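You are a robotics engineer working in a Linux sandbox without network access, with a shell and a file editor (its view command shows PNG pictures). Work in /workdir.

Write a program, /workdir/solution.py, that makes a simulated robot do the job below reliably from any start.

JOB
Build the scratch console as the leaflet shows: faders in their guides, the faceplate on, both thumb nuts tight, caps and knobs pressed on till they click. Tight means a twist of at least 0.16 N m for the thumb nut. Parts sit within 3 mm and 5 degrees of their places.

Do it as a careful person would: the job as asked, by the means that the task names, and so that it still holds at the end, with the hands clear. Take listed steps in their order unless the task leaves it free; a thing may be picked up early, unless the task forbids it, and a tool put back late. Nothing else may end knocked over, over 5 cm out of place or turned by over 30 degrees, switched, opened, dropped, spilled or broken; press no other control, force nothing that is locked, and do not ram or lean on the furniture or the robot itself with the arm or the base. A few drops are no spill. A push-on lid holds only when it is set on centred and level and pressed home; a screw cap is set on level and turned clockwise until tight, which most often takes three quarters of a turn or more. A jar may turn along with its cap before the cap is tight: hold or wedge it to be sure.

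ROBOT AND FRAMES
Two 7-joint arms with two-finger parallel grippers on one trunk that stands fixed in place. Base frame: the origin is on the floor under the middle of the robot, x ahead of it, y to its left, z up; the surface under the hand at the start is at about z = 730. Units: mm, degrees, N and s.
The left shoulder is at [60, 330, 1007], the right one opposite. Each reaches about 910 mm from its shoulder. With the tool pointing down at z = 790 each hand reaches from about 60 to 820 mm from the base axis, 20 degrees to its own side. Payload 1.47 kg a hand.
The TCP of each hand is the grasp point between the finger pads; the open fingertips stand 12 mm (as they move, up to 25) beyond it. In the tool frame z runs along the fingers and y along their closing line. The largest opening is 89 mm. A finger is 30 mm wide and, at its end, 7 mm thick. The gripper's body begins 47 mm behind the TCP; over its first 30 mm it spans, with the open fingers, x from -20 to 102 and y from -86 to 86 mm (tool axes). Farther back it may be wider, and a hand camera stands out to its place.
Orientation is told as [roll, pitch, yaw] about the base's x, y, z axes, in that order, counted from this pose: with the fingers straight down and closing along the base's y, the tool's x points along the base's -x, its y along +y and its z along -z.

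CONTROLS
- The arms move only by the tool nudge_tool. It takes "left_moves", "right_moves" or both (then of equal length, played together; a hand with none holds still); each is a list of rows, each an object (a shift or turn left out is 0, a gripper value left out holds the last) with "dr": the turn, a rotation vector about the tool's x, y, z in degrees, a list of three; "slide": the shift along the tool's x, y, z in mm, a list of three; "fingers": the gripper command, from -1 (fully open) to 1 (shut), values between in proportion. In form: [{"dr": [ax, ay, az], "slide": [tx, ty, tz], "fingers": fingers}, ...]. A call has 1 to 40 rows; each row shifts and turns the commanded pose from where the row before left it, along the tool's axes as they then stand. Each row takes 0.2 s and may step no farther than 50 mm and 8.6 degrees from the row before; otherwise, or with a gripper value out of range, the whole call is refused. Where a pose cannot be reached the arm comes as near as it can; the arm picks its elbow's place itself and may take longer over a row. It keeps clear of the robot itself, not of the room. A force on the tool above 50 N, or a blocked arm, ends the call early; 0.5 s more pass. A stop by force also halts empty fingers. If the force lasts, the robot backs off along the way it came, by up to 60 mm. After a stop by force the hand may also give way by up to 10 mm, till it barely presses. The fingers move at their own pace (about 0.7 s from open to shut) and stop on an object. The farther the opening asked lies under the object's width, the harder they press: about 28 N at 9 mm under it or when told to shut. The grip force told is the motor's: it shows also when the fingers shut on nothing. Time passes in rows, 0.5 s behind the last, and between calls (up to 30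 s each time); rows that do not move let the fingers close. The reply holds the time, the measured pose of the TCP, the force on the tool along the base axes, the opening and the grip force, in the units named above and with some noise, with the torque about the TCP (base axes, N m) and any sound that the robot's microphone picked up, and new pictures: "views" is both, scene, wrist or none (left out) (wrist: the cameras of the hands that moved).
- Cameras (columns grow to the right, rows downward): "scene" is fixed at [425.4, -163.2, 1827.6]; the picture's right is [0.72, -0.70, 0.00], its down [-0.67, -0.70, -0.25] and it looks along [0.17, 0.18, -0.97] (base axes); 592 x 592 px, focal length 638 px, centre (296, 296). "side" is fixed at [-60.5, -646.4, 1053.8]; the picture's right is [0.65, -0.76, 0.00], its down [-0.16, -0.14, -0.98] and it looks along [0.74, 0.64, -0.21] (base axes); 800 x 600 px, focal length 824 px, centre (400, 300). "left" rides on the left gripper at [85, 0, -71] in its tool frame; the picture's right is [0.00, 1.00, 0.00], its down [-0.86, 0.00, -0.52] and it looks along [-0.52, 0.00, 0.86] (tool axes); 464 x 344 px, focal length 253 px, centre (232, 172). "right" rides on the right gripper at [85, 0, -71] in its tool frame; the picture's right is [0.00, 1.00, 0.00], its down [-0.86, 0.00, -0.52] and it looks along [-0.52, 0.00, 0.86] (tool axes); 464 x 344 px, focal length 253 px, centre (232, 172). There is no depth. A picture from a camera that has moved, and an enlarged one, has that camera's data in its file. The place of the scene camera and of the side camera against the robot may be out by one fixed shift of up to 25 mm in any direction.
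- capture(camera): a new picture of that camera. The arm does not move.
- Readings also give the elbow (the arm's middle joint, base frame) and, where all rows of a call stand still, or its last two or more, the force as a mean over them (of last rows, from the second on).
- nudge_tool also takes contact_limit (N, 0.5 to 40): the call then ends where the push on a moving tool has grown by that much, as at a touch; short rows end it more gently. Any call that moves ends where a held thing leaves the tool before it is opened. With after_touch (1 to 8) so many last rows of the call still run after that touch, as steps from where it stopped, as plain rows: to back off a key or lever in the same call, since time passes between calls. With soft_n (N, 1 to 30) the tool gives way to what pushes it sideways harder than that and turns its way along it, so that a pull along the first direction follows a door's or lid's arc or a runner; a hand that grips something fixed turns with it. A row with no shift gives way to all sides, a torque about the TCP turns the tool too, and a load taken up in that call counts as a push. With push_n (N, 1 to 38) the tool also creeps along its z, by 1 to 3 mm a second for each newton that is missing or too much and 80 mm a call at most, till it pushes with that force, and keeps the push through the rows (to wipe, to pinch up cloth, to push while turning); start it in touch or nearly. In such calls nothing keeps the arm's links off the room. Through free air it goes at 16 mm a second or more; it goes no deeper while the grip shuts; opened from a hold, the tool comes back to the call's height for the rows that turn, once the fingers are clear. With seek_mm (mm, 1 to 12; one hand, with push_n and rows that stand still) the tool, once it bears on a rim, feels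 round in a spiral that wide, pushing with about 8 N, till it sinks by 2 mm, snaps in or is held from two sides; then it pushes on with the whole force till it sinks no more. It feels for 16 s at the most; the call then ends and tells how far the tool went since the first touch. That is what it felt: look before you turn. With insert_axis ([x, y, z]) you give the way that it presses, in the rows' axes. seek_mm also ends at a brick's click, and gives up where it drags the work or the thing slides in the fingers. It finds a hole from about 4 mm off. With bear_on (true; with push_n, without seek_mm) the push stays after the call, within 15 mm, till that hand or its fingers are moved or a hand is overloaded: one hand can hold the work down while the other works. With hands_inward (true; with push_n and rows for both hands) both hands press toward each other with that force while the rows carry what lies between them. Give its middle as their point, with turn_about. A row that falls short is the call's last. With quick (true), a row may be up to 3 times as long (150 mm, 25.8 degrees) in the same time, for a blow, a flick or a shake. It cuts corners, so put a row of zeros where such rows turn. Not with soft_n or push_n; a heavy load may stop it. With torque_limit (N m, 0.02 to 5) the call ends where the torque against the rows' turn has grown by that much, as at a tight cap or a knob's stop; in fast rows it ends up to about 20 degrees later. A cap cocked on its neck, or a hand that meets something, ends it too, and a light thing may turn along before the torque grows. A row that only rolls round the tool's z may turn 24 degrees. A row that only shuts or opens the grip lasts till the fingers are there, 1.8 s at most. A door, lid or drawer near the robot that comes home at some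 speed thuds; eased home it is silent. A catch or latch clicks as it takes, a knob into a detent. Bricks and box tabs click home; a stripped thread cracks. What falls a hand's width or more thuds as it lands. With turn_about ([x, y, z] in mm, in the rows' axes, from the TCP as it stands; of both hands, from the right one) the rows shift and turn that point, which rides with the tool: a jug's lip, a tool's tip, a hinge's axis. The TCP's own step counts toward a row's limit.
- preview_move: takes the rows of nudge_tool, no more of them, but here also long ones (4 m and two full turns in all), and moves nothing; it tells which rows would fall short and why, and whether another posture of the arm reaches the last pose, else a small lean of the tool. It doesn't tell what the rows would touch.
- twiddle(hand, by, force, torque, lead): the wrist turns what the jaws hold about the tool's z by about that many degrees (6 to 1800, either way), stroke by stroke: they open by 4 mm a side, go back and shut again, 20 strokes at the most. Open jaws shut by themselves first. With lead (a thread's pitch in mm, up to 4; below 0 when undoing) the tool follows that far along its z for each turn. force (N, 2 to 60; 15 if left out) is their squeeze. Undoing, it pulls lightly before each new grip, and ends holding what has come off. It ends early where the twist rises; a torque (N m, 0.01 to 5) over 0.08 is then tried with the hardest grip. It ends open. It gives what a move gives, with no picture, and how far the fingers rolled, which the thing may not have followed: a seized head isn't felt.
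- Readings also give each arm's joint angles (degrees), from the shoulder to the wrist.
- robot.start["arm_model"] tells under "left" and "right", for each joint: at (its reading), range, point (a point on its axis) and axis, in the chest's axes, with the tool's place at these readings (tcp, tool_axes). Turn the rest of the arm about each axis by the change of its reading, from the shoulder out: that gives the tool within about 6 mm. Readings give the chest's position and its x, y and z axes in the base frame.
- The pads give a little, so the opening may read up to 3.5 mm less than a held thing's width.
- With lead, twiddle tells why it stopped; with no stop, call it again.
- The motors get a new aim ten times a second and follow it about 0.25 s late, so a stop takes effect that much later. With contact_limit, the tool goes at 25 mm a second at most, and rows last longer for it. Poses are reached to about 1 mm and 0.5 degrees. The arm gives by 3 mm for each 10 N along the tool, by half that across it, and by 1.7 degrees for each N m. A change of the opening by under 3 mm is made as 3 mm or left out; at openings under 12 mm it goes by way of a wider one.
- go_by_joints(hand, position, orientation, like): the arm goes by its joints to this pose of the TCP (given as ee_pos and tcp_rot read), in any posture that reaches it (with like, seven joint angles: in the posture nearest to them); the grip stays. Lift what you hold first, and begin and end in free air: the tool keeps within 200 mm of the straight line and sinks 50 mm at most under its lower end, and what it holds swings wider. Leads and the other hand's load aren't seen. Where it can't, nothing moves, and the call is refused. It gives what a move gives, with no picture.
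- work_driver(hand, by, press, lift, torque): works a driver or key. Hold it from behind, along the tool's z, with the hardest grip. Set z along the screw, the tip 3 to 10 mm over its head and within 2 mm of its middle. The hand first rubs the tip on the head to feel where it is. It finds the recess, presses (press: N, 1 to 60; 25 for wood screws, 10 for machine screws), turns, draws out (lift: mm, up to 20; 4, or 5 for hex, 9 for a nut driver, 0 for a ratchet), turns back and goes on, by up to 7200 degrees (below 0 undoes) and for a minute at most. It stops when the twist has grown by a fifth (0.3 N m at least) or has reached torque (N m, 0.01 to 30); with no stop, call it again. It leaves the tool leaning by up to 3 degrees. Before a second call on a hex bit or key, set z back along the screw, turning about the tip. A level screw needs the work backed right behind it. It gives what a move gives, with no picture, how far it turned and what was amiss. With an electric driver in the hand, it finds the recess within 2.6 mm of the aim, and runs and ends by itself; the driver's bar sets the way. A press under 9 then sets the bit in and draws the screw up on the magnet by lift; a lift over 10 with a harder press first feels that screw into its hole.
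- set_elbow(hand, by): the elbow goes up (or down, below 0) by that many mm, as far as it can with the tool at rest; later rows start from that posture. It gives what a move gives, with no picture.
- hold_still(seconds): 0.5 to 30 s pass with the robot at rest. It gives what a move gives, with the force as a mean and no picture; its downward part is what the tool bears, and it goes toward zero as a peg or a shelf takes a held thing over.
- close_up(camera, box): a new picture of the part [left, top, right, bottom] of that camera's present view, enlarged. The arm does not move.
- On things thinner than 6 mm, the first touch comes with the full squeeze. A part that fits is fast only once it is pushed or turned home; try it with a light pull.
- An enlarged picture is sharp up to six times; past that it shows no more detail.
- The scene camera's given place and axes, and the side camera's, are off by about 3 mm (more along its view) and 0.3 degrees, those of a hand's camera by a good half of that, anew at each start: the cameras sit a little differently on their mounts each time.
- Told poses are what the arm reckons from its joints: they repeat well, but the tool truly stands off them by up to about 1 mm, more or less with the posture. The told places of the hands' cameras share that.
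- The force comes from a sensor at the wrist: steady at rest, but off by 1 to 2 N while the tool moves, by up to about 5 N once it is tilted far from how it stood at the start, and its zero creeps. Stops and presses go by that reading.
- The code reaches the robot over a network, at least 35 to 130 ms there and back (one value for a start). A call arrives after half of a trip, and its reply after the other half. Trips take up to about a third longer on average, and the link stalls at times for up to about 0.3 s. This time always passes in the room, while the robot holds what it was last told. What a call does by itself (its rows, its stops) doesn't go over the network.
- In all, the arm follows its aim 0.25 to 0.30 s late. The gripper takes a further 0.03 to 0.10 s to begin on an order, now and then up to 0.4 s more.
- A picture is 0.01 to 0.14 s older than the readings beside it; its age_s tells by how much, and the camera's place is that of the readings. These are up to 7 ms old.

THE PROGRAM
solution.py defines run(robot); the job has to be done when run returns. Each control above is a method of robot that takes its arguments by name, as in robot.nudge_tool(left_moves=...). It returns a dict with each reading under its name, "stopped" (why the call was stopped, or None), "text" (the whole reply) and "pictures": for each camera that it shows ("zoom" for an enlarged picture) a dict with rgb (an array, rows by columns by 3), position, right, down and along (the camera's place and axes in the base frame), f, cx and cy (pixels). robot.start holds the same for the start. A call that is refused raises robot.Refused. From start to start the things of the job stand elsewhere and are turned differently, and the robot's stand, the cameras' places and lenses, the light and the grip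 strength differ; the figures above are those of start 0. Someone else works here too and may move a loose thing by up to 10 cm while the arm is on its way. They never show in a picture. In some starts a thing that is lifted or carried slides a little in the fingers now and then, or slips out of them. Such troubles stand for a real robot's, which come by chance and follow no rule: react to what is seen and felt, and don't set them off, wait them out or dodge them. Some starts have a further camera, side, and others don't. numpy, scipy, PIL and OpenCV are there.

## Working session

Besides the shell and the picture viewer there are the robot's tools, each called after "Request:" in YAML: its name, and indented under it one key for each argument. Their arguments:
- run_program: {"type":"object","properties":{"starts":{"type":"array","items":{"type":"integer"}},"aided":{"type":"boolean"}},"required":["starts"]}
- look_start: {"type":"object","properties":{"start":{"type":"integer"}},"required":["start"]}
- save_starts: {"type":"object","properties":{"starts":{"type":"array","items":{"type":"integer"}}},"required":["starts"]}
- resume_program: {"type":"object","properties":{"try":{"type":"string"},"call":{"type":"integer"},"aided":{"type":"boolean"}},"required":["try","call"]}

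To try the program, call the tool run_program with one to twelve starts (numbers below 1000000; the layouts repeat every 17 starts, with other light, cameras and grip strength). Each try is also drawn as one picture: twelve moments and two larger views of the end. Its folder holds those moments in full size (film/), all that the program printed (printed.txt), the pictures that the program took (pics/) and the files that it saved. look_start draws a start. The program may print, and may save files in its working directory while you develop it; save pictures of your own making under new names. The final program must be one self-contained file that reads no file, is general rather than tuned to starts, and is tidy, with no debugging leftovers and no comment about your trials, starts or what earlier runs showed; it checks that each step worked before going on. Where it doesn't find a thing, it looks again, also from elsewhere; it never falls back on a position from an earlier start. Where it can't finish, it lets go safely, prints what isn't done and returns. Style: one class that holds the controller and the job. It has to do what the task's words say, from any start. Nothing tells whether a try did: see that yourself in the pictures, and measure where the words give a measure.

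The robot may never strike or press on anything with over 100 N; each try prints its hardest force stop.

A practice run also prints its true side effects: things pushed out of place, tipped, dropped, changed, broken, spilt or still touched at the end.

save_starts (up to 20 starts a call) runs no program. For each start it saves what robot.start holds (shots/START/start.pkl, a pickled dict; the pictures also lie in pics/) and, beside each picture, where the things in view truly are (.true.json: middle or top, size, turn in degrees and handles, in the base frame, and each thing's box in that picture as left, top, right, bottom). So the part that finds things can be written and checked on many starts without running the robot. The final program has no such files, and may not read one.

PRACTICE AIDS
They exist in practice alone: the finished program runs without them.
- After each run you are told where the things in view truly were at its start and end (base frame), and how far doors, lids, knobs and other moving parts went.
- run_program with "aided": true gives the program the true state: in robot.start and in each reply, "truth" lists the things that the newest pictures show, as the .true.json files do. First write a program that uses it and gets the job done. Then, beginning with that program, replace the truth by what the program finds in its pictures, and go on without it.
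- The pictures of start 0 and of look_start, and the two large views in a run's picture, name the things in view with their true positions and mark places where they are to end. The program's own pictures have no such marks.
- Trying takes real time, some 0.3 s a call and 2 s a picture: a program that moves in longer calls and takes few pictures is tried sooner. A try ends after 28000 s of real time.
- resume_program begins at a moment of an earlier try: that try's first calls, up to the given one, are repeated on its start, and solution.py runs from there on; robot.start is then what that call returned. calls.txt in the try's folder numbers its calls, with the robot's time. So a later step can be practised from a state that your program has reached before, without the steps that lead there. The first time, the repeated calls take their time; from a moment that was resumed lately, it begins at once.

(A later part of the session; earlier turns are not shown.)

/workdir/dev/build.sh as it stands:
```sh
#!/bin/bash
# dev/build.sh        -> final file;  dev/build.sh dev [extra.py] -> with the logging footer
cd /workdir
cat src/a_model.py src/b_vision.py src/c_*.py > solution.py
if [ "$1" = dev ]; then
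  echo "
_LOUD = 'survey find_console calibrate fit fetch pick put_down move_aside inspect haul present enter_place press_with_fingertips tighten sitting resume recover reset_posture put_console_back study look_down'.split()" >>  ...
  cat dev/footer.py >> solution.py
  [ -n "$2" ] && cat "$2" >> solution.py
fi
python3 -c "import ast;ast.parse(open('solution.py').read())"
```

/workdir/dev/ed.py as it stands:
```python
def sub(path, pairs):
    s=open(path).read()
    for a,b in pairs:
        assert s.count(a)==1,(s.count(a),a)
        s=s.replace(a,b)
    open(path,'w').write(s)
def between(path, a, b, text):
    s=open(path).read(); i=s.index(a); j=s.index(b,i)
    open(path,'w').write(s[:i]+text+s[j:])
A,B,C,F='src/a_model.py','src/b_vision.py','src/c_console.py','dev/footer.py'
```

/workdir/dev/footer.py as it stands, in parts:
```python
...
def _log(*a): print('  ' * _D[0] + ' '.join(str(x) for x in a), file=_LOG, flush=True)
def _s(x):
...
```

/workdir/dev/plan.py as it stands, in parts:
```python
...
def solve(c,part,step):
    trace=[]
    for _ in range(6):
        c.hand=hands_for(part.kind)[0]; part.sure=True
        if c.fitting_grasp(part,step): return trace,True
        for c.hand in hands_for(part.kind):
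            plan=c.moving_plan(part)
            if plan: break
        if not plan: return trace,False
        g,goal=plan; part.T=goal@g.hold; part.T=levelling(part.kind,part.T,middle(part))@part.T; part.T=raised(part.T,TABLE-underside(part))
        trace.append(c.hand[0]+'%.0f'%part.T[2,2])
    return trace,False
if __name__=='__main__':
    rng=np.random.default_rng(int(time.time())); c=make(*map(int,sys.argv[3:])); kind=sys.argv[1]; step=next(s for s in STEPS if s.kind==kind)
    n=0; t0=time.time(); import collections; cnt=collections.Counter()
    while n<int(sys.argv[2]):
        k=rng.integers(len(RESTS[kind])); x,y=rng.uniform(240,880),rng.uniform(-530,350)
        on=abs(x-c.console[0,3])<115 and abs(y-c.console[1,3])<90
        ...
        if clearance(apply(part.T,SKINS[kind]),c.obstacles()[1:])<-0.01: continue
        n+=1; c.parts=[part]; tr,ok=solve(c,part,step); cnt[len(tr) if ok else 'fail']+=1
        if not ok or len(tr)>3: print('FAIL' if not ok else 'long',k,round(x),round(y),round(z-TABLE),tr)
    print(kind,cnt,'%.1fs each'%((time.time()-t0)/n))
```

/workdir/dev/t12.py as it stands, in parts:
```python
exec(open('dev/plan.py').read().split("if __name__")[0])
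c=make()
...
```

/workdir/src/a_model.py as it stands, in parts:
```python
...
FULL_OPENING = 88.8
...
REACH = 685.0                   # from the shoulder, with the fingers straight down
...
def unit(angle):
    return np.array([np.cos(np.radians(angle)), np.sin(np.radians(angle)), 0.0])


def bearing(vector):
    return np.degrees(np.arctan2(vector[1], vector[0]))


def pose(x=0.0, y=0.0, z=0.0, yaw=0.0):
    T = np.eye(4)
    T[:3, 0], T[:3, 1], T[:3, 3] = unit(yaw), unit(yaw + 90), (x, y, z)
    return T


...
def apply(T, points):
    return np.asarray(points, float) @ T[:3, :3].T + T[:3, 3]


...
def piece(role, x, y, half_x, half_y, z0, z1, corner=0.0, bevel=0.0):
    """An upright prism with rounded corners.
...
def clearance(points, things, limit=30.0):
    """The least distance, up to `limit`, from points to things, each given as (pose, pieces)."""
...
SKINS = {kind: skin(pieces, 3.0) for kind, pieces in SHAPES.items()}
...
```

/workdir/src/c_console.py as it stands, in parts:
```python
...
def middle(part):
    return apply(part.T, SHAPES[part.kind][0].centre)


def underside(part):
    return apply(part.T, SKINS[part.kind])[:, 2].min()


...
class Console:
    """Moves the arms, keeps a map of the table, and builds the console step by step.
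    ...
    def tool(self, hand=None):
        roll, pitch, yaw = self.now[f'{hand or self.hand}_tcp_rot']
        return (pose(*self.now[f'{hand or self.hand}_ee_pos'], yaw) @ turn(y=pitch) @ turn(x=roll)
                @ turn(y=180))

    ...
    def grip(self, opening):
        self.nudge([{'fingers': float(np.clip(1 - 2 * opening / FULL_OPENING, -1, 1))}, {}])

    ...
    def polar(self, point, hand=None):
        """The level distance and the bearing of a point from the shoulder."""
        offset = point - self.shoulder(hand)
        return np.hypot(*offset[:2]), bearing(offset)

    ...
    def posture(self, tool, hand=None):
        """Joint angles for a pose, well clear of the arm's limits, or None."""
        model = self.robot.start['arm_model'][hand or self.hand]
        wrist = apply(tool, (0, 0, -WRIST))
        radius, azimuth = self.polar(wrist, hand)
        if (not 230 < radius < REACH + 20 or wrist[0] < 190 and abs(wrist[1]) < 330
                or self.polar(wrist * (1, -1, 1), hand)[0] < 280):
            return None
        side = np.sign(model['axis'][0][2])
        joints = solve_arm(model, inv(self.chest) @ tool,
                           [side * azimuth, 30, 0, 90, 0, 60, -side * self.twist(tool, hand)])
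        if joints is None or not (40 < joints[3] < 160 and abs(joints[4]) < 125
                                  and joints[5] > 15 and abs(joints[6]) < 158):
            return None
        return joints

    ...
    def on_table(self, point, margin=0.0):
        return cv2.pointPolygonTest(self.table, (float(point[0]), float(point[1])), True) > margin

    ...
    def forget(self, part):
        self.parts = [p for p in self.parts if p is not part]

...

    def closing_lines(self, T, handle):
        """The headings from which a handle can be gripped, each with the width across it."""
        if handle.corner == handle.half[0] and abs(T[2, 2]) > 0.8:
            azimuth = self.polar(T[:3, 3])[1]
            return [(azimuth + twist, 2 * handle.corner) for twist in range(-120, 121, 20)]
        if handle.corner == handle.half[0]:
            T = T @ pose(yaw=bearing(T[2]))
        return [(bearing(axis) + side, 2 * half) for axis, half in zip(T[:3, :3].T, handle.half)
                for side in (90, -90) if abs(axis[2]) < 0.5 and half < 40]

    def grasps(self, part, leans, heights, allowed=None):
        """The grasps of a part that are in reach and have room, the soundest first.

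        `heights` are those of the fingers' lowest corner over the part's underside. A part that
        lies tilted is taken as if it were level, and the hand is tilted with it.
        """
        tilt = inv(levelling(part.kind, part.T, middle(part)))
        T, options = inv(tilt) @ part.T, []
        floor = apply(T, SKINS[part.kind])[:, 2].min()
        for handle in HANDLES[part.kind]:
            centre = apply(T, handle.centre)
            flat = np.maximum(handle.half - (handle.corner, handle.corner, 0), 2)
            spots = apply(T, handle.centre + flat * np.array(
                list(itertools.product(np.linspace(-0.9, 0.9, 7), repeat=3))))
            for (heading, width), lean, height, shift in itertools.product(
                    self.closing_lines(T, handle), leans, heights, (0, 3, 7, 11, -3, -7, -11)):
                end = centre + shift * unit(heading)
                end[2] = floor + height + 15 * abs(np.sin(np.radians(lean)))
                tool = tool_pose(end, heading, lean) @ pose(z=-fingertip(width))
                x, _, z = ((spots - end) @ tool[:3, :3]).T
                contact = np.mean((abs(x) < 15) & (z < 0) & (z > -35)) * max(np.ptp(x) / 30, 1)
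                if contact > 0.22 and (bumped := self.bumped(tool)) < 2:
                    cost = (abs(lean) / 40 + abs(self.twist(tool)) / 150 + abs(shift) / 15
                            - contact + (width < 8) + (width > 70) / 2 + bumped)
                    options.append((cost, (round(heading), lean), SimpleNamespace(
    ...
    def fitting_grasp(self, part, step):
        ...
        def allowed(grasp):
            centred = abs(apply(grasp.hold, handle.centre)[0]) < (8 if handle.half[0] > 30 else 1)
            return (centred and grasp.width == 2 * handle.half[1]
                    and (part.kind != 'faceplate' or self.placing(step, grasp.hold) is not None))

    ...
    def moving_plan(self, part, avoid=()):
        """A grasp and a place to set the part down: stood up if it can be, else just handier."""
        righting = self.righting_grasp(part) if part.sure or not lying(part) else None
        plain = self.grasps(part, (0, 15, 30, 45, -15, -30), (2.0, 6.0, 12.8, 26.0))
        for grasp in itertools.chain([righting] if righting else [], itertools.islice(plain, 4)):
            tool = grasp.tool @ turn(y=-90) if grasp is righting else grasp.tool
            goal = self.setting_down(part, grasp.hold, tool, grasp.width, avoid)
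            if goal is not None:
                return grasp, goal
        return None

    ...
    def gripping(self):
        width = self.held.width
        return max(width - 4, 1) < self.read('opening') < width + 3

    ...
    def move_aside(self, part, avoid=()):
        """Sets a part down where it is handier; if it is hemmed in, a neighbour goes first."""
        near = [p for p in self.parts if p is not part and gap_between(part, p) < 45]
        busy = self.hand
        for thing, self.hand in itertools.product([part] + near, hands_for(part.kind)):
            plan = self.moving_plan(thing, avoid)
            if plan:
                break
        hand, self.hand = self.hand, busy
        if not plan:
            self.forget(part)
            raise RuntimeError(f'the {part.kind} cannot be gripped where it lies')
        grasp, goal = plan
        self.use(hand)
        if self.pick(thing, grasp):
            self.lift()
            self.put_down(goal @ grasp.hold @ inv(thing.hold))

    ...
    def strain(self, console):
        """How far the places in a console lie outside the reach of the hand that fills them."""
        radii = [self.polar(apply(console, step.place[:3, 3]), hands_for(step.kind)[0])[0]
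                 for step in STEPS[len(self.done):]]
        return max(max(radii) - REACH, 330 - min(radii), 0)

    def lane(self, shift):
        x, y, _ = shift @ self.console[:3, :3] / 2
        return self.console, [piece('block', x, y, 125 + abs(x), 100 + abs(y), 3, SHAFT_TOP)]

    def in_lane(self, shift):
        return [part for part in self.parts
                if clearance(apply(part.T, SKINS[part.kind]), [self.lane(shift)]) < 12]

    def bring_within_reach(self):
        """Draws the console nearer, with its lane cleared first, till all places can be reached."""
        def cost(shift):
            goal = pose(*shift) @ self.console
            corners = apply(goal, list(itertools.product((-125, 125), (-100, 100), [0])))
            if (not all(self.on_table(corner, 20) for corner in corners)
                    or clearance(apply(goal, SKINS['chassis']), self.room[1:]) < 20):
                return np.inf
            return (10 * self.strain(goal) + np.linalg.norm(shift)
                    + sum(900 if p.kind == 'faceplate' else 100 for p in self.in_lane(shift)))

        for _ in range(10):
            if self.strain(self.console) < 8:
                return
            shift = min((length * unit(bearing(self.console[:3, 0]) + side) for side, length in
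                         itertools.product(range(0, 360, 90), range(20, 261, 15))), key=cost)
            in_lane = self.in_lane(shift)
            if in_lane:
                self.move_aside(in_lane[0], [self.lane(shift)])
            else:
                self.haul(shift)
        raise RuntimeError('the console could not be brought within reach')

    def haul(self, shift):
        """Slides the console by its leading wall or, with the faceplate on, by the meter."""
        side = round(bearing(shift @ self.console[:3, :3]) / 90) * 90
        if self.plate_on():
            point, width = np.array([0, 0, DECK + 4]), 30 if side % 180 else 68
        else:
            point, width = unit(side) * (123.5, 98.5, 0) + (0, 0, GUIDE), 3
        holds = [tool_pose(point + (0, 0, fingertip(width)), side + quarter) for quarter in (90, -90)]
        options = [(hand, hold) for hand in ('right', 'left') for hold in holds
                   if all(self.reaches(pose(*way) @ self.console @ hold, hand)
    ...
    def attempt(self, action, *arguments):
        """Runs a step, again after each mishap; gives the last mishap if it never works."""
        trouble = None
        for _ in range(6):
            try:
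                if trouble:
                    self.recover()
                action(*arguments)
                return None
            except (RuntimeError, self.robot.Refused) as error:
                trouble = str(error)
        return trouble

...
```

```bash
cd /workdir; python3 - <<'E'
import sys; sys.path.insert(0,'dev')
from ed import *
sub(C,[("""        if (not 230 < radius < REACH + 20 or wrist[0] < 190 and abs(wrist[1]) < 330
                or self.polar(wrist * (1, -1, 1), hand)[0] < 280):
            return None
""","""        cramped = (wrist[0] < 190 and abs(wrist[1]) < 330
                   or min(self.polar(wrist, side)[0] for side in ('left', 'right')) < 260)
        if cramped or radius > REACH + 20:
            return None
"""),
("""    def closing_lines(self, T, handle):
        \"\"\"The headings from which a handle can be gripped, each with the width across it.\"\"\"
""","""    def closing_lines(self, T, handle, skews):
        \"\"\"The headings from which a handle can be gripped, each with the width across it.\"\"\"
"""),
("""        return [(bearing(axis) + side, 2 * half) for axis, half in zip(T[:3, :3].T, handle.half)
                for side in (90, -90) if abs(axis[2]) < 0.5 and half < 40]

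    def grasps(self, part, leans, heights, allowed=None):
""","""        lines = [bearing(axis) + skew for axis in T[:3, :3].T if abs(axis[2]) < 0.5
                 for skew in skews]
        widths = [2 * abs(unit(line) @ T[:3, :3]) @ handle.half for line in lines]
        return [(line + side, width) for line, width in zip(lines, widths) if width < 80
                for side in (90, -90)]

    def grasps(self, part, leans, heights, allowed=None, skews=(0,)):
"""),
("""        `heights` are those of the fingers' lowest corner over the part's underside. A part that
        lies tilted is taken as if it were level, and the hand is tilted with it.
""","""        `heights` are those of the fingers' lowest corner over the part's underside, `skews` the
        angles between the fingers and its faces. With a part that lies tilted the hand tilts too.
"""),
("""            for (heading, width), lean, height, shift in itertools.product(
                    self.closing_lines(T, handle), leans, heights, (0, 3, 7, 11, -3, -7, -11)):
""","""            lines = self.closing_lines(T, handle, skews)
            for (heading, width), lean, height, shift in itertools.product(
                    lines, leans, heights, (0, 3, 7, 11, -3, -7, -11)):
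"""),
("""            return (centred and grasp.width == 2 * handle.half[1]
""","""            return (centred and abs(grasp.width - 2 * handle.half[1]) < 0.5
"""),
("""        plain = self.grasps(part, (0, 15, 30, 45, -15, -30), (2.0, 6.0, 12.8, 26.0))
        for grasp in itertools.chain([righting] if righting else [], itertools.islice(plain, 4)):
""","""        plain = (grasp for skews in ((0,), (-25, 25)) for grasp in self.grasps(
            part, (0, 15, 30, 45, -15, -30), (2.0, 6.0, 12.8, 26.0), skews=skews))
        for grasp in itertools.chain([righting] if righting else [], itertools.islice(plain, 4)):
""")])
sub(C,[("""        hand, self.hand = self.hand, busy
        if not plan:
            self.forget(part)
            raise RuntimeError(f'the {part.kind} cannot be gripped where it lies')
        grasp, goal = plan
""","""        hand, self.hand = self.hand, busy
        if not plan:
            return self.make_room(part)
        grasp, goal = plan
""")])
between(C,"    def lane(self, shift):","    def haul(self, shift):",'''    def lane(self, shift):
        """The space that the console sweeps when it slides, short of its trailing edge."""
        way = shift @ self.console[:3, :3] / 2
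        x, y, _ = way + 8 * np.sign(way.round())
        half_x, half_y, _ = (125, 100, 0) + abs(way) - 8 * abs(np.sign(way.round()))
        return self.console, [piece('block', x, y, half_x, half_y, 3, SHAFT_TOP)]

    def in_lane(self, shift):
        return [part for part in self.parts
                if clearance(apply(part.T, SKINS[part.kind]), [self.lane(shift)]) < 12]

    def shifts(self):
        """The slides along its own axes that keep the console on the table and off the leaflet."""
        for side, length in itertools.product(range(0, 360, 90), range(20, 261, 15)):
            shift = length * unit(bearing(self.console[:3, 0]) + side)
            goal = pose(*shift) @ self.console
            corners = apply(goal, list(itertools.product((-125, 125), (-100, 100), [0])))
            if (all(self.on_table(corner, 20) for corner in corners)
                    and clearance(apply(goal, SKINS['chassis']), self.room[1:]) > 20):
                yield shift

    def bring_within_reach(self):
        """Draws the console nearer, with its lane cleared first, till all places can be reached."""
        def cost(shift):
            return (10 * self.strain(pose(*shift) @ self.console) + np.linalg.norm(shift)
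                    + sum(900 if p.kind == 'faceplate' else 100 for p in self.in_lane(shift)))

        for _ in range(10):
            if self.strain(self.console) < 8:
                return
            shift = min(self.shifts(), key=cost)
            in_lane = self.in_lane(shift)
            if in_lane:
                self.move_aside(in_lane[0], [self.lane(shift)])
            else:
                self.haul(shift)
        raise RuntimeError('the console could not be brought within reach')

    def make_room(self, part):
        """Slides the console away from a part that cannot be gripped beside it."""
        def gap(shift):
            return clearance(middle(part)[None], [(pose(*shift) @ self.console, self.pieces)], 110)

        def cost(shift):
            return self.strain(pose(*shift) @ self.console) + np.linalg.norm(shift) / 4 - gap(shift)

        shifts = [shift for shift in self.shifts()
                  if gap(shift) > gap(0 * shift) + 30 and not self.in_lane(shift)]
        if not shifts:
            self.forget(part)
            raise RuntimeError(f'the {part.kind} cannot be gripped where it lies')
        self.haul(min(shifts, key=cost))

''')
E
grep -n "def between" -A8 dev/ed.py; grep -n "def haul" -B3 -A3 src/c_console.py
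```

```text
7:def between(path, a, b, text):
8-    s=open(path).read(); i=s.index(a); j=s.index(b,i)
9-    open(path,'w').write(s[:i]+text+s[j:])
10-A,B,C,F='src/a_model.py','src/b_vision.py','src/c_console.py','dev/footer.py'
828-            raise RuntimeError(f'the {part.kind} cannot be gripped where it lies')
829-        self.haul(min(shifts, key=cost))
830-
831:    def haul(self, shift):
832-        """Slides the console by its leading wall or, with the faceplate on, by the meter."""
833-        side = round(bearing(shift @ self.console[:3, :3]) / 90) * 90
834-        if self.plate_on():
```

```bash
cd /workdir; python3 - <<'E'
import sys; sys.path.insert(0,'dev')
from ed import *
sub(C,[("except (RuntimeError, self.robot.Refused) as error:","except (RuntimeError, ValueError, cv2.error, self.robot.Refused) as error:")])
sub('dev/plan.py',[("        if not plan: return trace,False\n","""        if not plan:
            def haul(shift): c.console=pose(*shift)@c.console; trace.append('haul%s'%shift[:2].round())
            c.haul=haul
            try: c.make_room(part); continue
            except RuntimeError: return trace,False
"""),("for _ in range(6):","for _ in range(8):"),
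("n+=1; c.parts=[part]; tr,ok=solve(c,part,step);","n+=1; c.parts=[part]; C0=c.console; tr,ok=solve(c,part,step); c.console=C0;"),
("if not ok or len(tr)>3:","if not ok or len(tr)>4 or 'haul' in str(tr):"),
("x,y=rng.uniform(240,880),rng.uniform(-530,350)","x,y=(rng.uniform(240,880),rng.uniform(-530,350)) if rng.random()<0.3 else c.console[:2,3]+rng.uniform(-1,1,2)*(175,150)"),
("rng=np.random.default_rng(int(time.time()))","rng=np.random.default_rng()")])
E
(timeout 560 python3 dev/plan.py 'channel cap' 250 > tmp/p1.txt &  timeout 560 python3 dev/plan.py 'filter knob' 200 560 0 9 > tmp/p2.txt; wait); cat tmp/p1.txt tmp/p2.txt
```

```text
long 3 697 32 0 ['haul[-95.   0.]', 'r0', 'r1']
long 2 700 3 0 ['haul[-95.   0.]', 'r0', 'r1']
long 2 724 -34 0 ['haul[-80.   0.]', 'r0', 'r1']
long 1 731 -14 0 ['haul[-65.   0.]', 'r-1', 'r0', 'r1']
long 2 701 20 0 ['haul[-95.   0.]', 'r0', 'r1']
channel cap Counter({2: 97, 3: 70, 1: 51, 0: 31, 4: 1}) 0.4s each
long 1 708 1 0 ['haul[-95.   0.]', 'r-0', 'r1']
long 0 703 -28 0 ['haul[-95.   0.]', 'r1']
long 2 715 -66 0 ['haul[-80.   0.]', 'r0', 'r1']
long 0 707 31 0 ['haul[-95.   0.]', 'r1']
long 1 708 -49 0 ['haul[-95.   0.]', 'r0', 'r1']
long 0 710 14 0 ['haul[-95.   0.]', 'r1']
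long 0 700 -3 0 ['haul[-95.   0.]', 'r1']
FAIL 2 527 33 68 []
FAIL 2 526 32 68 []
filter knob Counter({2: 73, 3: 51, 1: 40, 0: 34, 'fail': 2}) 0.7s each
```

```bash
cd /workdir; cat > dev/drops.py <<'E'

# ---- DEV ONLY: open the fingers in mid-move now and then, to practise recovery
_rng = np.random.default_rng(); _DROPS = {}; _nudge = Console.nudge
_PROB = 0.30
def _nudged(self, rows, **o):
    import sys
    names = [sys._getframe(k).f_code.co_name for k in range(1, 7)]
    key = len(self.done)
    if (self.held and self.gripping() and len(rows) > 6 and 'seek_mm' not in o and _DROPS.get(key, 0) < 1
            and 'travel' in names and _rng.random() < (_PROB * 1.5 if 'present' in names else _PROB / 3)):
        _DROPS[key] = _DROPS.get(key, 0) + 1
        n = len(rows) - 2; k = max(int(n * _rng.random() ** 0.4), 2)
        rows = [dict(r) for r in rows[:k + 2]]
        rows[k - 1]['fingers'] = float(1 - 2 * (self.held.width + 10) / FULL_OPENING)
        _log('DROP', self.held.kind, k, n)
        _nudge(self, rows + [{}], **o)
        print('drop %s t%.0f at %s' % (self.held.kind, self.now['clock'], _s(inv(self.console) @ self.tool())))
        self.grip(0)
        raise RuntimeError('the held thing left the tool (dev)')
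    return _nudge(self, rows, **o)
Console.nudge = _nudged
E
sed -i 's/put_console_back study look_down/put_console_back study look_down make_room/' dev/build.sh; dev/build.sh dev dev/drops.py; python3 -c "import solution"
```

```text
(no output)
```

Request:
run_program:
  starts: [12,13,15,16,17,37]
  aided: true

```text
start 12: the program ran to its end; ended at 1703 s after 822 calls; force stops 0; side effects: none; picture: runs/017_start12/film.png
truly, at the start (base frame, mm): channel fader middle [645.0, -194.0, 751.0], turned 66.0 degrees; channel fader middle [644.0, -450.0, 751.0], turned -14.0 degrees; crossfader middle [671.0, -334.0, 751.0], turned -39.0 degrees; faceplate middle [561.0, 328.0, 740.0], turned -154.0 degrees; channel fader cap middle [535.0, -140.0, 736.0], turned 154.0 degrees; channel fader cap middle [531.0, -268.0, 736.0], turned 51.0 degrees; crossfader cap middle [592.0, -267.0, 736.0], turned 131.0 degrees; thumb nut middle [570.0, -219.0, 739.0], turned -156.0 degrees; thumb nut middle [404.0, -221.0, 739.0], turned -126.0 degrees; filter knob middle [512.0, -218.0, 740.0], turned 90.0 degrees; master knob middle [418.0, -6.0, 740.0], turned 4.0 degrees; filter knob middle [475.0, -429.0, 740.0], turned -8.0 degrees; console chassis middle [580.0, 0.0, 773.0], turned -90.0 degrees
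truly, at the end (base frame, mm): channel fader middle [568.0, 53.0, 794.0], turned 90.0 degrees; channel fader middle [567.0, -56.0, 794.0], turned -90.0 degrees; crossfader middle [492.0, -1.0, 794.0], turned 0.0 degrees; faceplate middle [576.0, -2.0, 806.0], turned -90.0 degrees; channel fader cap middle [567.0, -56.0, 812.0], turned 90.0 degrees; channel fader cap middle [568.0, 53.0, 812.0], turned 90.0 degrees; crossfader cap middle [492.0, -1.0, 812.0], turned -180.0 degrees; thumb nut middle [471.0, 79.0, 807.0], turned -136.0 degrees; thumb nut middle [681.0, -82.0, 807.0], turned -151.0 degrees; filter knob middle [654.0, -50.0, 811.0], turned 4.0 degrees; master knob middle [654.0, -2.0, 811.0], turned 162.0 degrees; filter knob middle [654.0, 46.0, 811.0], turned 37.0 degrees
drop channel fader t162 at <100.6 -167.9 143.3 x36>
!! t163 travel: the held thing left the tool (dev)
drop thumb nut t562 at <21.8 -184.6 146.5 x15>
!! t564 travel: the held thing left the tool (dev)
!! t864 travel: stopped in row 29 (right hand): the held thing left the tool; the commanded pose is now th
drop channel cap t926 at <73.7 -384.2 63.4 x53 t30>
!! t927 travel: the held thing left the tool (dev)
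drop crossfader cap t1040 at <-86.3 -1.3 145.6 x90>
!! t1042 travel: the held thing left the tool (dev)
!! t1208 travel: stopped in row 10 (right hand): the held thing left the tool; the commanded pose is now th
drop master knob t1331 at <87.7 -220.8 55.8 x71>
!! t1332 travel: the held thing left the tool (dev)
!! t1389 travel: stopped in row 4 (right hand): the held thing left the tool; the commanded pose is now the
!! t1461 travel: stopped in row 10 (right hand): the held thing left the tool; the commanded pose is now th
drop filter knob t1544 at <78.7 -48.3 145.2 x-12>
!! t1545 travel: the held thing left the tool (dev)
The console is built.
calls 822 views 253 clock 1703 cpu 118 real 1683 MB 210

start 13: the program ran to its end; ended at 1670 s after 857 calls; force stops 0; side effects: none; picture: runs/017_start13/film.png
truly, at the start (base frame, mm): channel fader middle [778.0, -310.0, 751.0], turned 7.0 degrees; channel fader middle [649.0, -276.0, 751.0], turned 138.0 degrees; crossfader middle [542.0, -427.0, 751.0], turned 109.0 degrees; faceplate middle [559.0, 298.0, 740.0], turned -98.0 degrees; channel fader cap middle [583.0, -137.0, 736.0], turned -24.0 degrees; channel fader cap middle [609.0, -181.0, 736.0], turned 8.0 degrees; crossfader cap middle [564.0, -341.0, 736.0], turned 10.0 degrees; thumb nut middle [837.0, -358.0, 739.0], turned -46.0 degrees; thumb nut middle [544.0, -255.0, 739.0], turned 176.0 degrees; filter knob middle [511.0, -145.0, 740.0], turned 66.0 degrees; master knob middle [425.0, -94.0, 740.0], turned -22.0 degrees; filter knob middle [652.0, -177.0, 740.0], turned -62.0 degrees; console chassis middle [630.0, 0.0, 773.0], turned -90.0 degrees
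truly, at the end (base frame, mm): channel fader middle [544.0, -56.0, 794.0], turned -91.0 degrees; channel fader middle [546.0, 54.0, 794.0], turned 89.0 degrees; crossfader middle [469.0, 0.0, 794.0], turned 179.0 degrees; faceplate middle [552.0, -1.0, 806.0], turned -91.0 degrees; channel fader cap middle [554.0, -175.0, 736.0], turned -12.0 degrees; channel fader cap middle [556.0, -225.0, 736.0], turned 12.0 degrees; crossfader cap middle [564.0, -341.0, 736.0], turned 10.0 degrees; thumb nut middle [603.0, -116.0, 739.0], turned -62.0 degrees; thumb nut middle [657.0, -83.0, 807.0], turned 87.0 degrees; filter knob middle [515.0, -128.0, 740.0], turned 51.0 degrees; master knob middle [331.0, 25.0, 740.0], turned -2.0 degrees; filter knob middle [652.0, -177.0, 740.0], turned -62.0 degrees
drop crossfader t277 at <-19.3 -124.8 143.7 x68>
!! t279 travel: the held thing left the tool (dev)
drop thumb nut t453 at <92.0 -108.6 133.2 x22>
!! t455 travel: the held thing left the tool (dev)
drop thumb nut t705 at <4.7 -36.3 139.4 x28>
!! t707 travel: the held thing left the tool (dev)
!! t931 fetch: the thumb nut could not be taken
!! t1113 fetch: the thumb nut could not be taken
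!! t1297 fetch: the thumb nut could not be taken
!! t1478 fetch: the thumb nut could not be taken
!! t1663 fetch: the thumb nut could not be taken
Stopped: the thumb nut could not be taken. Not fitted: thumb nut, channel cap, channel cap, crossfader cap, filter knob, master knob, filter knob
calls 857 views 349 clock 1670 cpu 318 real 1779 MB 278

start 15: the program ran to its end; ended at 2003 s after 950 calls; force stops 0; side effects: none; picture: runs/017_start15/film.png
truly, at the start (base frame, mm): channel fader middle [459.0, -155.0, 751.0], turned 57.0 degrees; channel fader middle [612.0, -87.0, 751.0], turned 90.0 degrees; crossfader middle [362.0, -118.0, 751.0], turned 140.0 degrees; faceplate middle [588.0, 352.0, 740.0], turned -147.0 degrees; channel fader cap middle [694.0, -185.0, 736.0], turned -54.0 degrees; channel fader cap middle [412.0, -259.0, 736.0], turned 158.0 degrees; crossfader cap middle [434.0, -96.0, 736.0], turned -95.0 degrees; thumb nut middle [487.0, -304.0, 739.0], turned 1.0 degrees; thumb nut middle [529.0, -257.0, 739.0], turned 117.0 degrees; filter knob middle [356.0, -286.0, 740.0], turned 40.0 degrees; master knob middle [611.0, -399.0, 740.0], turned 112.0 degrees; filter knob middle [517.0, -81.0, 740.0], turned -159.0 degrees; console chassis middle [580.0, 50.0, 773.0], turned -90.0 degrees
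truly, at the end (base frame, mm): channel fader middle [573.0, 104.0, 794.0], turned 89.0 degrees; channel fader middle [571.0, -6.0, 794.0], turned 89.0 degrees; crossfader middle [497.0, 50.0, 794.0], turned 179.0 degrees; faceplate middle [581.0, 49.0, 806.0], turned -91.0 degrees; channel fader cap middle [571.0, -6.0, 812.0], turned -90.0 degrees; channel fader cap middle [573.0, 104.0, 812.0], turned -91.0 degrees; crossfader cap middle [497.0, 50.0, 812.0], turned 179.0 degrees; thumb nut middle [684.0, -33.0, 807.0], turned 8.0 degrees; thumb nut middle [477.0, 131.0, 807.0], turned 134.0 degrees; filter knob middle [659.0, 96.0, 811.0], turned 69.0 degrees; master knob middle [658.0, 48.0, 811.0], turned 156.0 degrees; filter knob middle [658.0, 0.0, 811.0], turned 89.0 degrees
drop crossfader t303 at <-112.5 -88.3 141.4 x70>
!! t304 travel: the held thing left the tool (dev)
drop faceplate t459 at <0.8 -0.6 144.7 x0>
!! t460 travel: the held thing left the tool (dev)
!! t592 find: a spot could not be seen from two sides
!! t722 find: a spot could not be seen from two sides
!! t860 find: a spot could not be seen from two sides
drop thumb nut t1188 at <-104.8 80.4 145.0 x54>
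!! t1190 travel: the held thing left the tool (dev)
drop crossfader cap t1661 at <47.2 -316.2 59.7 x-80 t30>
!! t1662 travel: the held thing left the tool (dev)
drop filter knob t1866 at <58.2 -70.3 139.9 x12>
!! t1867 travel: the held thing left the tool (dev)
The console is built.
calls 950 views 305 clock 2003 cpu 224 real 1969 MB 255

start 16: the program ran to its end; ended at 1475 s after 734 calls; force stops 0; side effects: none; picture: runs/017_start16/film.png
truly, at the start (base frame, mm): channel fader middle [448.0, -95.0, 751.0], turned -100.0 degrees; channel fader middle [588.0, -163.0, 751.0], turned 119.0 degrees; crossfader middle [381.0, -326.0, 751.0], turned -89.0 degrees; faceplate middle [613.0, 391.0, 740.0], turned -99.0 degrees; channel fader cap middle [688.0, -83.0, 736.0], turned 7.0 degrees; channel fader cap middle [716.0, -176.0, 736.0], turned -138.0 degrees; crossfader cap middle [668.0, -315.0, 736.0], turned 174.0 degrees; thumb nut middle [467.0, -316.0, 739.0], turned -145.0 degrees; thumb nut middle [653.0, -233.0, 739.0], turned 100.0 degrees; filter knob middle [348.0, -203.0, 740.0], turned 115.0 degrees; master knob middle [626.0, -101.0, 740.0], turned -79.0 degrees; filter knob middle [544.0, -220.0, 740.0], turned 1.0 degrees; console chassis middle [580.0, 50.0, 773.0], turned -90.0 degrees
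truly, at the end (base frame, mm): channel fader middle [571.0, 105.0, 794.0], turned -90.0 degrees; channel fader middle [571.0, -4.0, 794.0], turned -90.0 degrees; crossfader middle [496.0, 51.0, 794.0], turned 0.0 degrees; faceplate middle [580.0, 50.0, 806.0], turned -90.0 degrees; channel fader cap middle [571.0, -4.0, 812.0], turned -90.0 degrees; channel fader cap middle [571.0, 105.0, 812.0], turned 90.0 degrees; crossfader cap middle [496.0, 51.0, 812.0], turned 0.0 degrees; thumb nut middle [684.0, -30.0, 807.0], turned -139.0 degrees; thumb nut middle [475.0, 131.0, 807.0], turned 122.0 degrees; filter knob middle [658.0, 98.0, 811.0], turned 130.0 degrees; master knob middle [658.0, 50.0, 811.0], turned -105.0 degrees; filter knob middle [657.0, 2.0, 811.0], turned -30.0 degrees
drop channel fader t205 at <-8.2 -54.8 151.4 x-0>
!! t207 travel: the held thing left the tool (dev)
drop crossfader t347 at <-64.1 -67.4 141.8 x76>
!! t348 travel: the held thing left the tool (dev)
drop channel cap t972 at <35.9 2.1 144.5 x-10>
!! t973 travel: the held thing left the tool (dev)
drop channel cap t1128 at <-8.7 -54.0 146.0 x-0>
!! t1130 travel: the held thing left the tool (dev)
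The console is built.
calls 734 views 206 clock 1475 cpu 99 real 1562 MB 208

start 17: the program ran to its end; ended at 1751 s after 831 calls; force stops 0; side effects: none; picture: runs/017_start17/film.png
truly, at the start (base frame, mm): channel fader middle [546.0, -285.0, 751.0], turned 167.0 degrees; channel fader middle [478.0, -3.0, 751.0], turned -42.0 degrees; crossfader middle [797.0, -221.0, 751.0], turned -42.0 degrees; faceplate middle [665.0, 322.0, 740.0], turned -173.0 degrees; channel fader cap middle [570.0, -144.0, 736.0], turned 129.0 degrees; channel fader cap middle [602.0, -300.0, 736.0], turned 147.0 degrees; crossfader cap middle [700.0, -309.0, 736.0], turned 80.0 degrees; thumb nut middle [651.0, -85.0, 739.0], turned 5.0 degrees; thumb nut middle [743.0, -111.0, 739.0], turned -20.0 degrees; filter knob middle [463.0, -317.0, 740.0], turned -91.0 degrees; master knob middle [706.0, -235.0, 740.0], turned -176.0 degrees; filter knob middle [725.0, -191.0, 740.0], turned 47.0 degrees; console chassis middle [680.0, 50.0, 773.0], turned -90.0 degrees
truly, at the end (base frame, mm): channel fader middle [671.0, 102.0, 794.0], turned 89.0 degrees; channel fader middle [668.0, -7.0, 794.0], turned -91.0 degrees; crossfader middle [594.0, 49.0, 794.0], turned -1.0 degrees; faceplate middle [678.0, 48.0, 806.0], turned -91.0 degrees; channel fader cap middle [668.0, -7.0, 812.0], turned 89.0 degrees; channel fader cap middle [671.0, 102.0, 812.0], turned 89.0 degrees; crossfader cap middle [594.0, 49.0, 812.0], turned 179.0 degrees; thumb nut middle [781.0, -35.0, 807.0], turned 22.0 degrees; thumb nut middle [575.0, 130.0, 807.0], turned 33.0 degrees; filter knob middle [757.0, 94.0, 811.0], turned -53.0 degrees; master knob middle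 [756.0, 46.0, 811.0], turned -148.0 degrees; filter knob middle [755.0, -2.0, 811.0], turned 17.0 degrees
drop channel fader t169 at <21.8 -5.0 152.7 x12>
!! t170 travel: the held thing left the tool (dev)
drop channel fader t303 at <-11.5 -54.0 151.1 x0>
!! t305 travel: the held thing left the tool (dev)
drop crossfader t512 at <-81.9 0.8 153.1 x90>
!! t514 travel: the held thing left the tool (dev)
drop faceplate t660 at <110.9 161.2 145.6 x-52>
!! t661 travel: the held thing left the tool (dev)
drop thumb nut t932 at <-80.9 54.8 142.2 x45>
!! t934 travel: the held thing left the tool (dev)
drop filter knob t1548 at <-8.1 -326.6 127.9 x9>
!! t1550 travel: the held thing left the tool (dev)
The console is built.
calls 831 views 230 clock 1751 cpu 121 real 1853 MB 209

start 37: the program ran to its end; ended at 1570 s after 746 calls; force stops 0; side effects: none; picture: runs/017_start37/film.png
truly, at the start (base frame, mm): channel fader middle [718.0, -178.0, 751.0], turned -17.0 degrees; channel fader middle [624.0, -210.0, 751.0], turned -163.0 degrees; crossfader middle [771.0, -281.0, 751.0], turned 94.0 degrees; faceplate middle [534.0, 310.0, 740.0], turned 54.0 degrees; channel fader cap middle [530.0, -279.0, 736.0], turned -127.0 degrees; channel fader cap middle [532.0, -179.0, 736.0], turned -137.0 degrees; crossfader cap middle [425.0, -34.0, 736.0], turned -138.0 degrees; thumb nut middle [337.0, -142.0, 739.0], turned 31.0 degrees; thumb nut middle [589.0, -330.0, 739.0], turned -18.0 degrees; filter knob middle [421.0, -224.0, 740.0], turned -6.0 degrees; master knob middle [823.0, -355.0, 740.0], turned -150.0 degrees; filter knob middle [838.0, -58.0, 740.0], turned 56.0 degrees; console chassis middle [630.0, 0.0, 773.0], turned -90.0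 degrees
truly, at the end (base frame, mm): channel fader middle [623.0, -53.0, 794.0], turned -90.0 degrees; channel fader middle [623.0, 56.0, 794.0], turned -90.0 degrees; crossfader middle [548.0, 2.0, 794.0], turned 180.0 degrees; faceplate middle [632.0, 1.0, 806.0], turned -90.0 degrees; channel fader cap middle [623.0, -53.0, 812.0], turned -90.0 degrees; channel fader cap middle [623.0, 56.0, 812.0], turned -90.0 degrees; crossfader cap middle [548.0, 2.0, 812.0], turned 180.0 degrees; thumb nut middle [736.0, -79.0, 807.0], turned -63.0 degrees; thumb nut middle [527.0, 82.0, 807.0], turned -24.0 degrees; filter knob middle [710.0, 49.0, 811.0], turned 13.0 degrees; master knob middle [710.0, 1.0, 811.0], turned -149.0 degrees; filter knob middle [709.0, -47.0, 811.0], turned 88.0 degrees
drop channel fader t164 at <-7.1 55.2 151.9 x-0>
!! t165 travel: the held thing left the tool (dev)
drop crossfader t355 at <-41.4 -57.4 149.0 x79>
!! t357 travel: the held thing left the tool (dev)
drop faceplate t584 at <11.2 180.3 145.6 x-101>
!! t585 travel: the held thing left the tool (dev)
drop thumb nut t834 at <43.3 -327.5 124.9 x1>
!! t835 travel: the held thing left the tool (dev)
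drop channel cap t1195 at <37.8 -110.8 135.9 x33>
!! t1196 travel: the held thing left the tool (dev)
The console is built.
calls 746 views 205 clock 1570 cpu 107 real 1690 MB 190
```

```bash
cd /workdir; grep -A75 'DROP thumb nut' runs/017_start13/log.txt | tail -76 | sed 's/^ *//' | cut -c1-170
```

```text
DROP thumb nut 15 22
>> call 293 ['heard: thud'] @<555.9 -36.6 869.6 x28> F[-0.1 -0.3 -0.1] o34.9 t705
grip 0 -> None @<556.1 -36.8 869.6 x28> F[-0.1 -0.2 -0.1] o0.0 t707
!! travel RuntimeError('the held thing left the tool (dev)') @<556.1 -36.8 869.6 x28> F[-0.1 -0.2 -0.1] o0.0 t707 [27.1, 25.8, 4.1, 99.1, -2.3, 55.1, 4.4]
recover 
grip 8.00 -> None @<556.1 -36.8 869.6 x28> F[-0.2 -0.2  0. ] o7.9 t708
fit thumb nut 
resume thumb nut 
grip 36 -> None @<556.1 -36.8 869.6 x28> F[-0.3 -0.3 -0.2] o36.0 t709
sitting thumb nut [0.  2.9 5.7 8.6] 
travel <432.3 97.5 896.6 x47> @<431.8 97.3 896.5 x47> F[-0.2 -0.2 -0.2] o36.0 t712 [ 38  22  12 100  -6  58   6]
support (view86) <447.0 80.4 799.7 x-0> 0.09 170
support (view86) <447.0 80.5 801.1 x-0> 0.10 169
support (view86) <447.2 80.5 802.9 x-0> 0.09 167
support (view86) <447.2 80.3 806.6 x-0> 0.08 169
travel <425.0 76.2 896.6 x107> @<424.8 75.9 896.7 x107> F[-0.3 -0.2 -0.2] o36.0 t715 [ 29  19  22 105  -8  57 -53]
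support (view87) <447.0 80.5 797.5 x-0> 0.04 168
support (view87) <447.1 80.6 799.8 x-0> 0.02 170
support (view87) <447.0 80.4 803.9 x-0> 0.01 167
support (view87) <447.1 80.3 808.8 x-0> 0.03 168
resume -> False 
fetch thumb nut 
look_down 424.80 75.90 320 
grip 20 -> None @<424.9 75.9 896.7 x107> F[-0.3 -0.2 -0.3] o20.2 t716
travel <398.1 48.7 945.4 x48 t30> @<398.1 49.2 945.1 x48 t30> F[-0.9 -0.1  0.2] o20.2 t719 [ 25  -7  24 141   7  16  -5]
look_down -> view88 
look_down 380 80.00 320 
travel <355.3 51.0 945.4 x52 t30> @<355.5 50.2 945.5 x52 t30> F[-1.  -0.3  0. ] o20.2 t721 [ 30 -12  23 146  14  16 -10]
look_down -> view89 
look_down 590 80.00 320 
travel <558.8 58.0 945.4 x38 t30> @<559.5 57.8 944.9 x38 t30> F[-1.1 -0.4  0.1] o20.2 t724 [ 21  16  17 113 -12  22   9]
look_down -> view90 
look_down 380 -170.00 320 
travel <349.1 -147.6 945.4 x-33 t30> @<348.9 -147.8 945.2 x-33 t30> F[-0.3 -0.6  0.2] o20.2 t727 [ 35 -29  12 152 -29  54  97]
look_down -> view91 
recognise view92 [ 601.8 -114.4  730. ] 14 -> thumb nut<603.8 -114.9 730.0 x0> 0.83/58
find -> thumb nut<603.8 -114.9 730.0 x0> 0.83/58 cpu1.9
fitting_grasp -> None 
move_aside thumb nut<603.8 -114.9 730.0 x0> 0.83/58 
moving_plan -> None cpu9.4
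moving_plan -> None cpu6.3
moving_plan -> (grasp(<608.6 -180.1 757.1 x8> w19 o27),<555.0 -225.0 757.1 x12>) 
pick channel cap<607.2 -170.7 736.1 x-82 t90> 0.90/49 grasp(<608.6 -180.1 757.1 x8> w19 o27) 
grip 27.00 -> None @<348.7 -147.8 945.4 x-33 t30> F[-0.2 -0.5  0.4] o26.6 t746
travel <608.6 -180.1 807.1 x8> @<608.6 -180.4 807.4 x8> F[-0.5 -0.3  0. ] o26.6 t750 [ 14  30   2 104  -1  46   8]
inspect channel cap<607.2 -170.7 736.1 x-82 t90> 0.90/49 
support (view94) <607.0 -170.6 736.2 x-81 t90> 0.97 98
recognise view94 [ 608.6 -180.1  730. ] 15 -> channel cap<607.0 -170.6 736.2 x-81 t90> 0.97/45
inspect -> True 
feel <608.4 -180.0 765.2 x9> 5.00 -> False @<608.9 -180.7 765.1 x9> F[-0.2 -0.3 -0.1] o26.6 t753
feel <608.4 -180.0 757.2 x9> 3 -> False @<608.7 -179.7 757.3 x8> F[-0.2 -0.3 -0.3] o26.6 t755
grip 0 -> None @<608.7 -179.7 757.3 x8> F[-0.2 -0.4 -0.3] o19.1 t756
pick -> True 
feel <608.7 -179.7 772.3 x8> 5 11 -> False @<608.5 -179.8 772.2 x8> F[-0.1 -0.2 -0.3] o19.1 t758
put_down <555.4 -224.9 757.2 x12> 
travel <555.4 -224.9 787.2 x12> @<555.1 -225.2 787.3 x12> F[-0.2 -0.3 -0.2] o18.7 t760 [ 10  22   2 120  -1  38   1]
check_hold -> True 
support (view95) <552.8 -215.9 764.6 x-78 t90> 0.99 32
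feel <555.4 -224.9 763.8 x12> 5 -> False @<556.2 -225.2 764.0 x12> F[-0.1 -0.3 -0.4] o18.7 t762
feel <555.4 -224.9 757.2 x12> 2 3 -> True @<555.7 -225.0 759.4 x12> F[ 0.  -0.3  0.1] o18.7 t763
grip 33.00 -> None @<555.7 -225.0 759.4 x12> F[-0.1 -0.4 -0.1] o33.1 t765
find -> thumb nut<603.8 -114.9 730.0 x0> 0.83/58 
fitting_grasp -> None 
move_aside thumb nut<603.8 -114.9 730.0 x0> 0.83/58 
moving_plan -> None cpu9.1
moving_plan -> None cpu6.3
moving_plan -> (grasp(<580.3 -142.8 757.1 x66> w22 o30),<553.5 -181.8 757.1 x77>) 
pick channel cap<587.0 -127.7 736.1 x-114 t90> 0.88/55 grasp(<580.3 -142.8 757.1 x66> w22 o30) 
grip 30.00 -> None @<554.9 -225.1 809.1 x12> F[-0.2 -0.3 -0.2] o29.9 t783
travel <580.3 -142.8 807.1 x66> @<581.0 -142.1 807.3 x66> F[-0.3 -0.4 -0.2] o29.9 t787 [ 10  28  11 108  -7  45 -41]
inspect channel cap<587.0 -127.7 736.1 x-114 t90> 0.88/55 
support (view97) <586.9 -127.8 736.1 x-114 t90> 1.00 64
recognise view97 [ 583.1 -136.4  730. ] 15 -> channel cap<576.4 -130.3 741.0 x-24 t90> 0.62/8
inspect -> True 
feel <580.2 -142.9 765.1 x66> 5.00 -> False @<580.3 -143.6 764.4 x66> F[-0.2 -0.3  0. ] o29.9 t790
feel <580.2 -142.9 757.1 x66> 3 -> False @<580.6 -142.6 757.9 x66> F[ 0.1 -0.4  0.1] o29.9 t792
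```

```bash
cd /workdir; n=$(grep -n 'DROP faceplate' runs/017_start15/log.txt | cut -d: -f1); m=$(grep -n 'fit thumb nut' runs/017_start15/log.txt | head -1 | cut -d: -f1); sed -n "$n,${m}p" runs/017_start15/log.txt | grep -vE 'look_down|travel|locate|grip ' | sed 's/^ *//' | cut -c1-150 | head -90
```

```text
DROP faceplate 12 14
recover 
fit faceplate 
resume faceplate 
sitting faceplate [ 0.   6.7 13.3 20. ] 
support (view82) <519.7 47.3 795.5 x0 t3> 0.41 580
support (view82) <520.1 47.8 803.7 x-0 t2> 0.27 832
support (view82) <520.0 47.2 806.3 x-1> 0.26 838
support (view82) <519.8 47.5 816.1 x-0> 0.15 772
support (view83) <519.0 47.1 794.9 x-0 t2> 0.39 601
support (view83) <519.7 47.4 801.4 x-0> 0.26 975
support (view83) <520.2 48.5 808.4 x-1> 0.23 939
support (view83) <520.1 48.2 817.8 x-1> 0.15 901
support (view84) <520.0 46.9 793.5 x-1> 0.47 332
support (view84) <519.9 47.6 799.9 x-1 t3> 0.31 813
support (view84) <520.1 48.1 811.2 x-0> 0.27 954
support (view84) <520.6 47.5 814.8 x-0> 0.24 931
resume -> False 
fetch faceplate 
recognise view85 [589.8 198.9 730. ] 70 -> None
recognise view86 [ 99.1 140.7 730. ] 70 -> None
recognise view86 [590.6 178.7 730. ] 70 -> None
recognise view87 [582.4 176.9 730. ] 70 -> None
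recognise view88 [ 131.2 -226.   730. ] 70 -> None
reset_posture 
swing <439.7 36.4 990.0 x-38> @<439.5 36.4 990.1 x-38> F[-0.5 -0.6  0.3] o20.0 t490 [ 22   1  16 112   0  67   0]
recognise view90 [136.2 274.3 730. ] 70 -> None
recognise view90 [507.3 711.1 730. ] 70 -> None
recognise view91 [555.  702.4 730. ] 70 -> None
recognise view91 [588.6 177.3 730. ] 70 -> None
recognise view94 [765.1 709.1 730. ] 70 -> None
study faceplate (view95,view96,view97,view98) array (66.00,86.00) 
tilted (view95,view96,view97,view98) <400.1 122.3 819.9 x-91 t3> 0.22/-695
tilted (view95,view96,view97,view98) <400.1 122.3 819.7 x-91 t3> 0.22/-687
tilted (view95,view96,view97,view98) <544.2 110.4 803.1 x-96 t17> 0.31/-685
study faceplate (view99,view100,view101,view102) ([589.8 198.9 730. ]) (15,35) 
study faceplate (view103,view104,view105) ([ 99.1 140.7 730. ]) (15,35) 
tilted (view103,view104,view105) <160.1 206.5 764.9 x-39 t20> 0.06/-748
tilted (view103,view104,view105) <160.0 206.8 760.9 x-46 t28> 0.07/-724
tilted (view103,view104,view105) <159.1 206.0 762.1 x-41 t26> 0.07/-720
study faceplate (view106,view107) ([ 131.2 -226.   730. ]) (15,35) 
tilted (view106,view107) <77.1 -299.3 755.2 x91 t8> 0.33/-246
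tilted (view106,view107) <76.4 -297.5 760.2 x91 t5> 0.33/-245
tilted (view106,view107) <76.6 -297.8 758.9 x91 t6> 0.33/-241
!! find RuntimeError('a spot could not be seen from two sides') @<275.2 213.4 845.7 x-156 t30> F[-0.6 -0.8  0.5] o20.0 t592 [-3.8, -13.0, 17.0, 151.9,
recover 
fit faceplate 
resume faceplate 
sitting faceplate [ 0.   6.7 13.3 20. ] 
support (view109) <519.4 47.0 795.5 x0 t2> 0.41 679
support (view109) <519.6 47.5 801.0 x-0> 0.27 977
support (view109) <519.8 48.0 806.5 x-1> 0.22 958
support (view109) <519.3 47.4 819.2 x-1> 0.25 890
support (view110) <519.6 47.1 794.2 x-1> 0.41 727
support (view110) <519.9 47.6 800.5 x-1 t3> 0.31 826
support (view110) <519.8 48.6 810.5 x-0> 0.28 965
support (view110) <520.6 47.6 815.0 x-0> 0.23 935
resume -> False 
fetch faceplate 
recognise view111 [589.3 197.6 730. ] 70 -> None
recognise view112 [100.8 136.3 730. ] 70 -> None
recognise view112 [591.6 178.3 730. ] 70 -> None
recognise view113 [582.9 177.8 730. ] 70 -> None
recognise view114 [ 129.  -227.2  730. ] 70 -> None
reset_posture 
swing <439.7 36.5 990.0 x-38> @<439.3 36.6 989.8 x-38> F[-0.5 -0.2  0.4] o20.0 t622 [ 32   1   6 112   0  67   0]
recognise view116 [133.  271.8 730. ] 70 -> None
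recognise view116 [504.3 710.1 730. ] 70 -> None
recognise view117 [553.3 702.1 730. ] 70 -> None
recognise view117 [589.  177.8 730. ] 70 -> None
recognise view120 [767.4 710.5 730. ] 70 -> None
study faceplate (view121,view122,view123,view124) array (66.00,86.00) 
tilted (view121,view122,view123,view124) <399.0 121.9 817.7 x-89 t3> 0.20/-733
tilted (view121,view122,view123,view124) <494.8 73.0 793.1 x-91> 0.22/-731
tilted (view121,view122,view123,view124) <493.7 74.5 796.2 x-92 t22> 0.27/-711
study faceplate (view125,view126,view127,view128) ([589.3 197.6 730. ]) (15,35) 
study faceplate (view129,view130,view131) ([100.8 136.3 730. ]) (15,35) 
tilted (view129,view130,view131) <166.8 143.9 780.4 x115 t23> 0.06/-874
tilted (view129,view130,view131) <163.4 143.5 774.0 x119 t36> 0.07/-848
tilted (view129,view130,view131) <169.3 141.9 776.0 x114 t24> 0.06/-820
study faceplate (view132,view133) ([ 129.  -227.2  730. ]) (15,35) 
tilted (view132,view133) <81.7 -292.0 768.3 x94 t17> 0.22/-382
tilted (view132,view133) <81.2 -293.2 771.2 x93 t14> 0.21/-375
tilted (view132,view133) <83.4 -291.7 771.7 x94 t18> 0.22/-369
!! find RuntimeError('a spot could not be seen from two sides') @<268.8 204.5 848.2 x-158 t30> F[-0.4 -0.7  0.4] o20.0 t722 [9.9, -13.4, 5.6, 152.3, 2
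recover 
fit faceplate 
resume faceplate 
sitting faceplate [ 0.   6.7 13.3 20. ] 
support (view135) <519.3 47.0 795.6 x0 t2> 0.41 676
```

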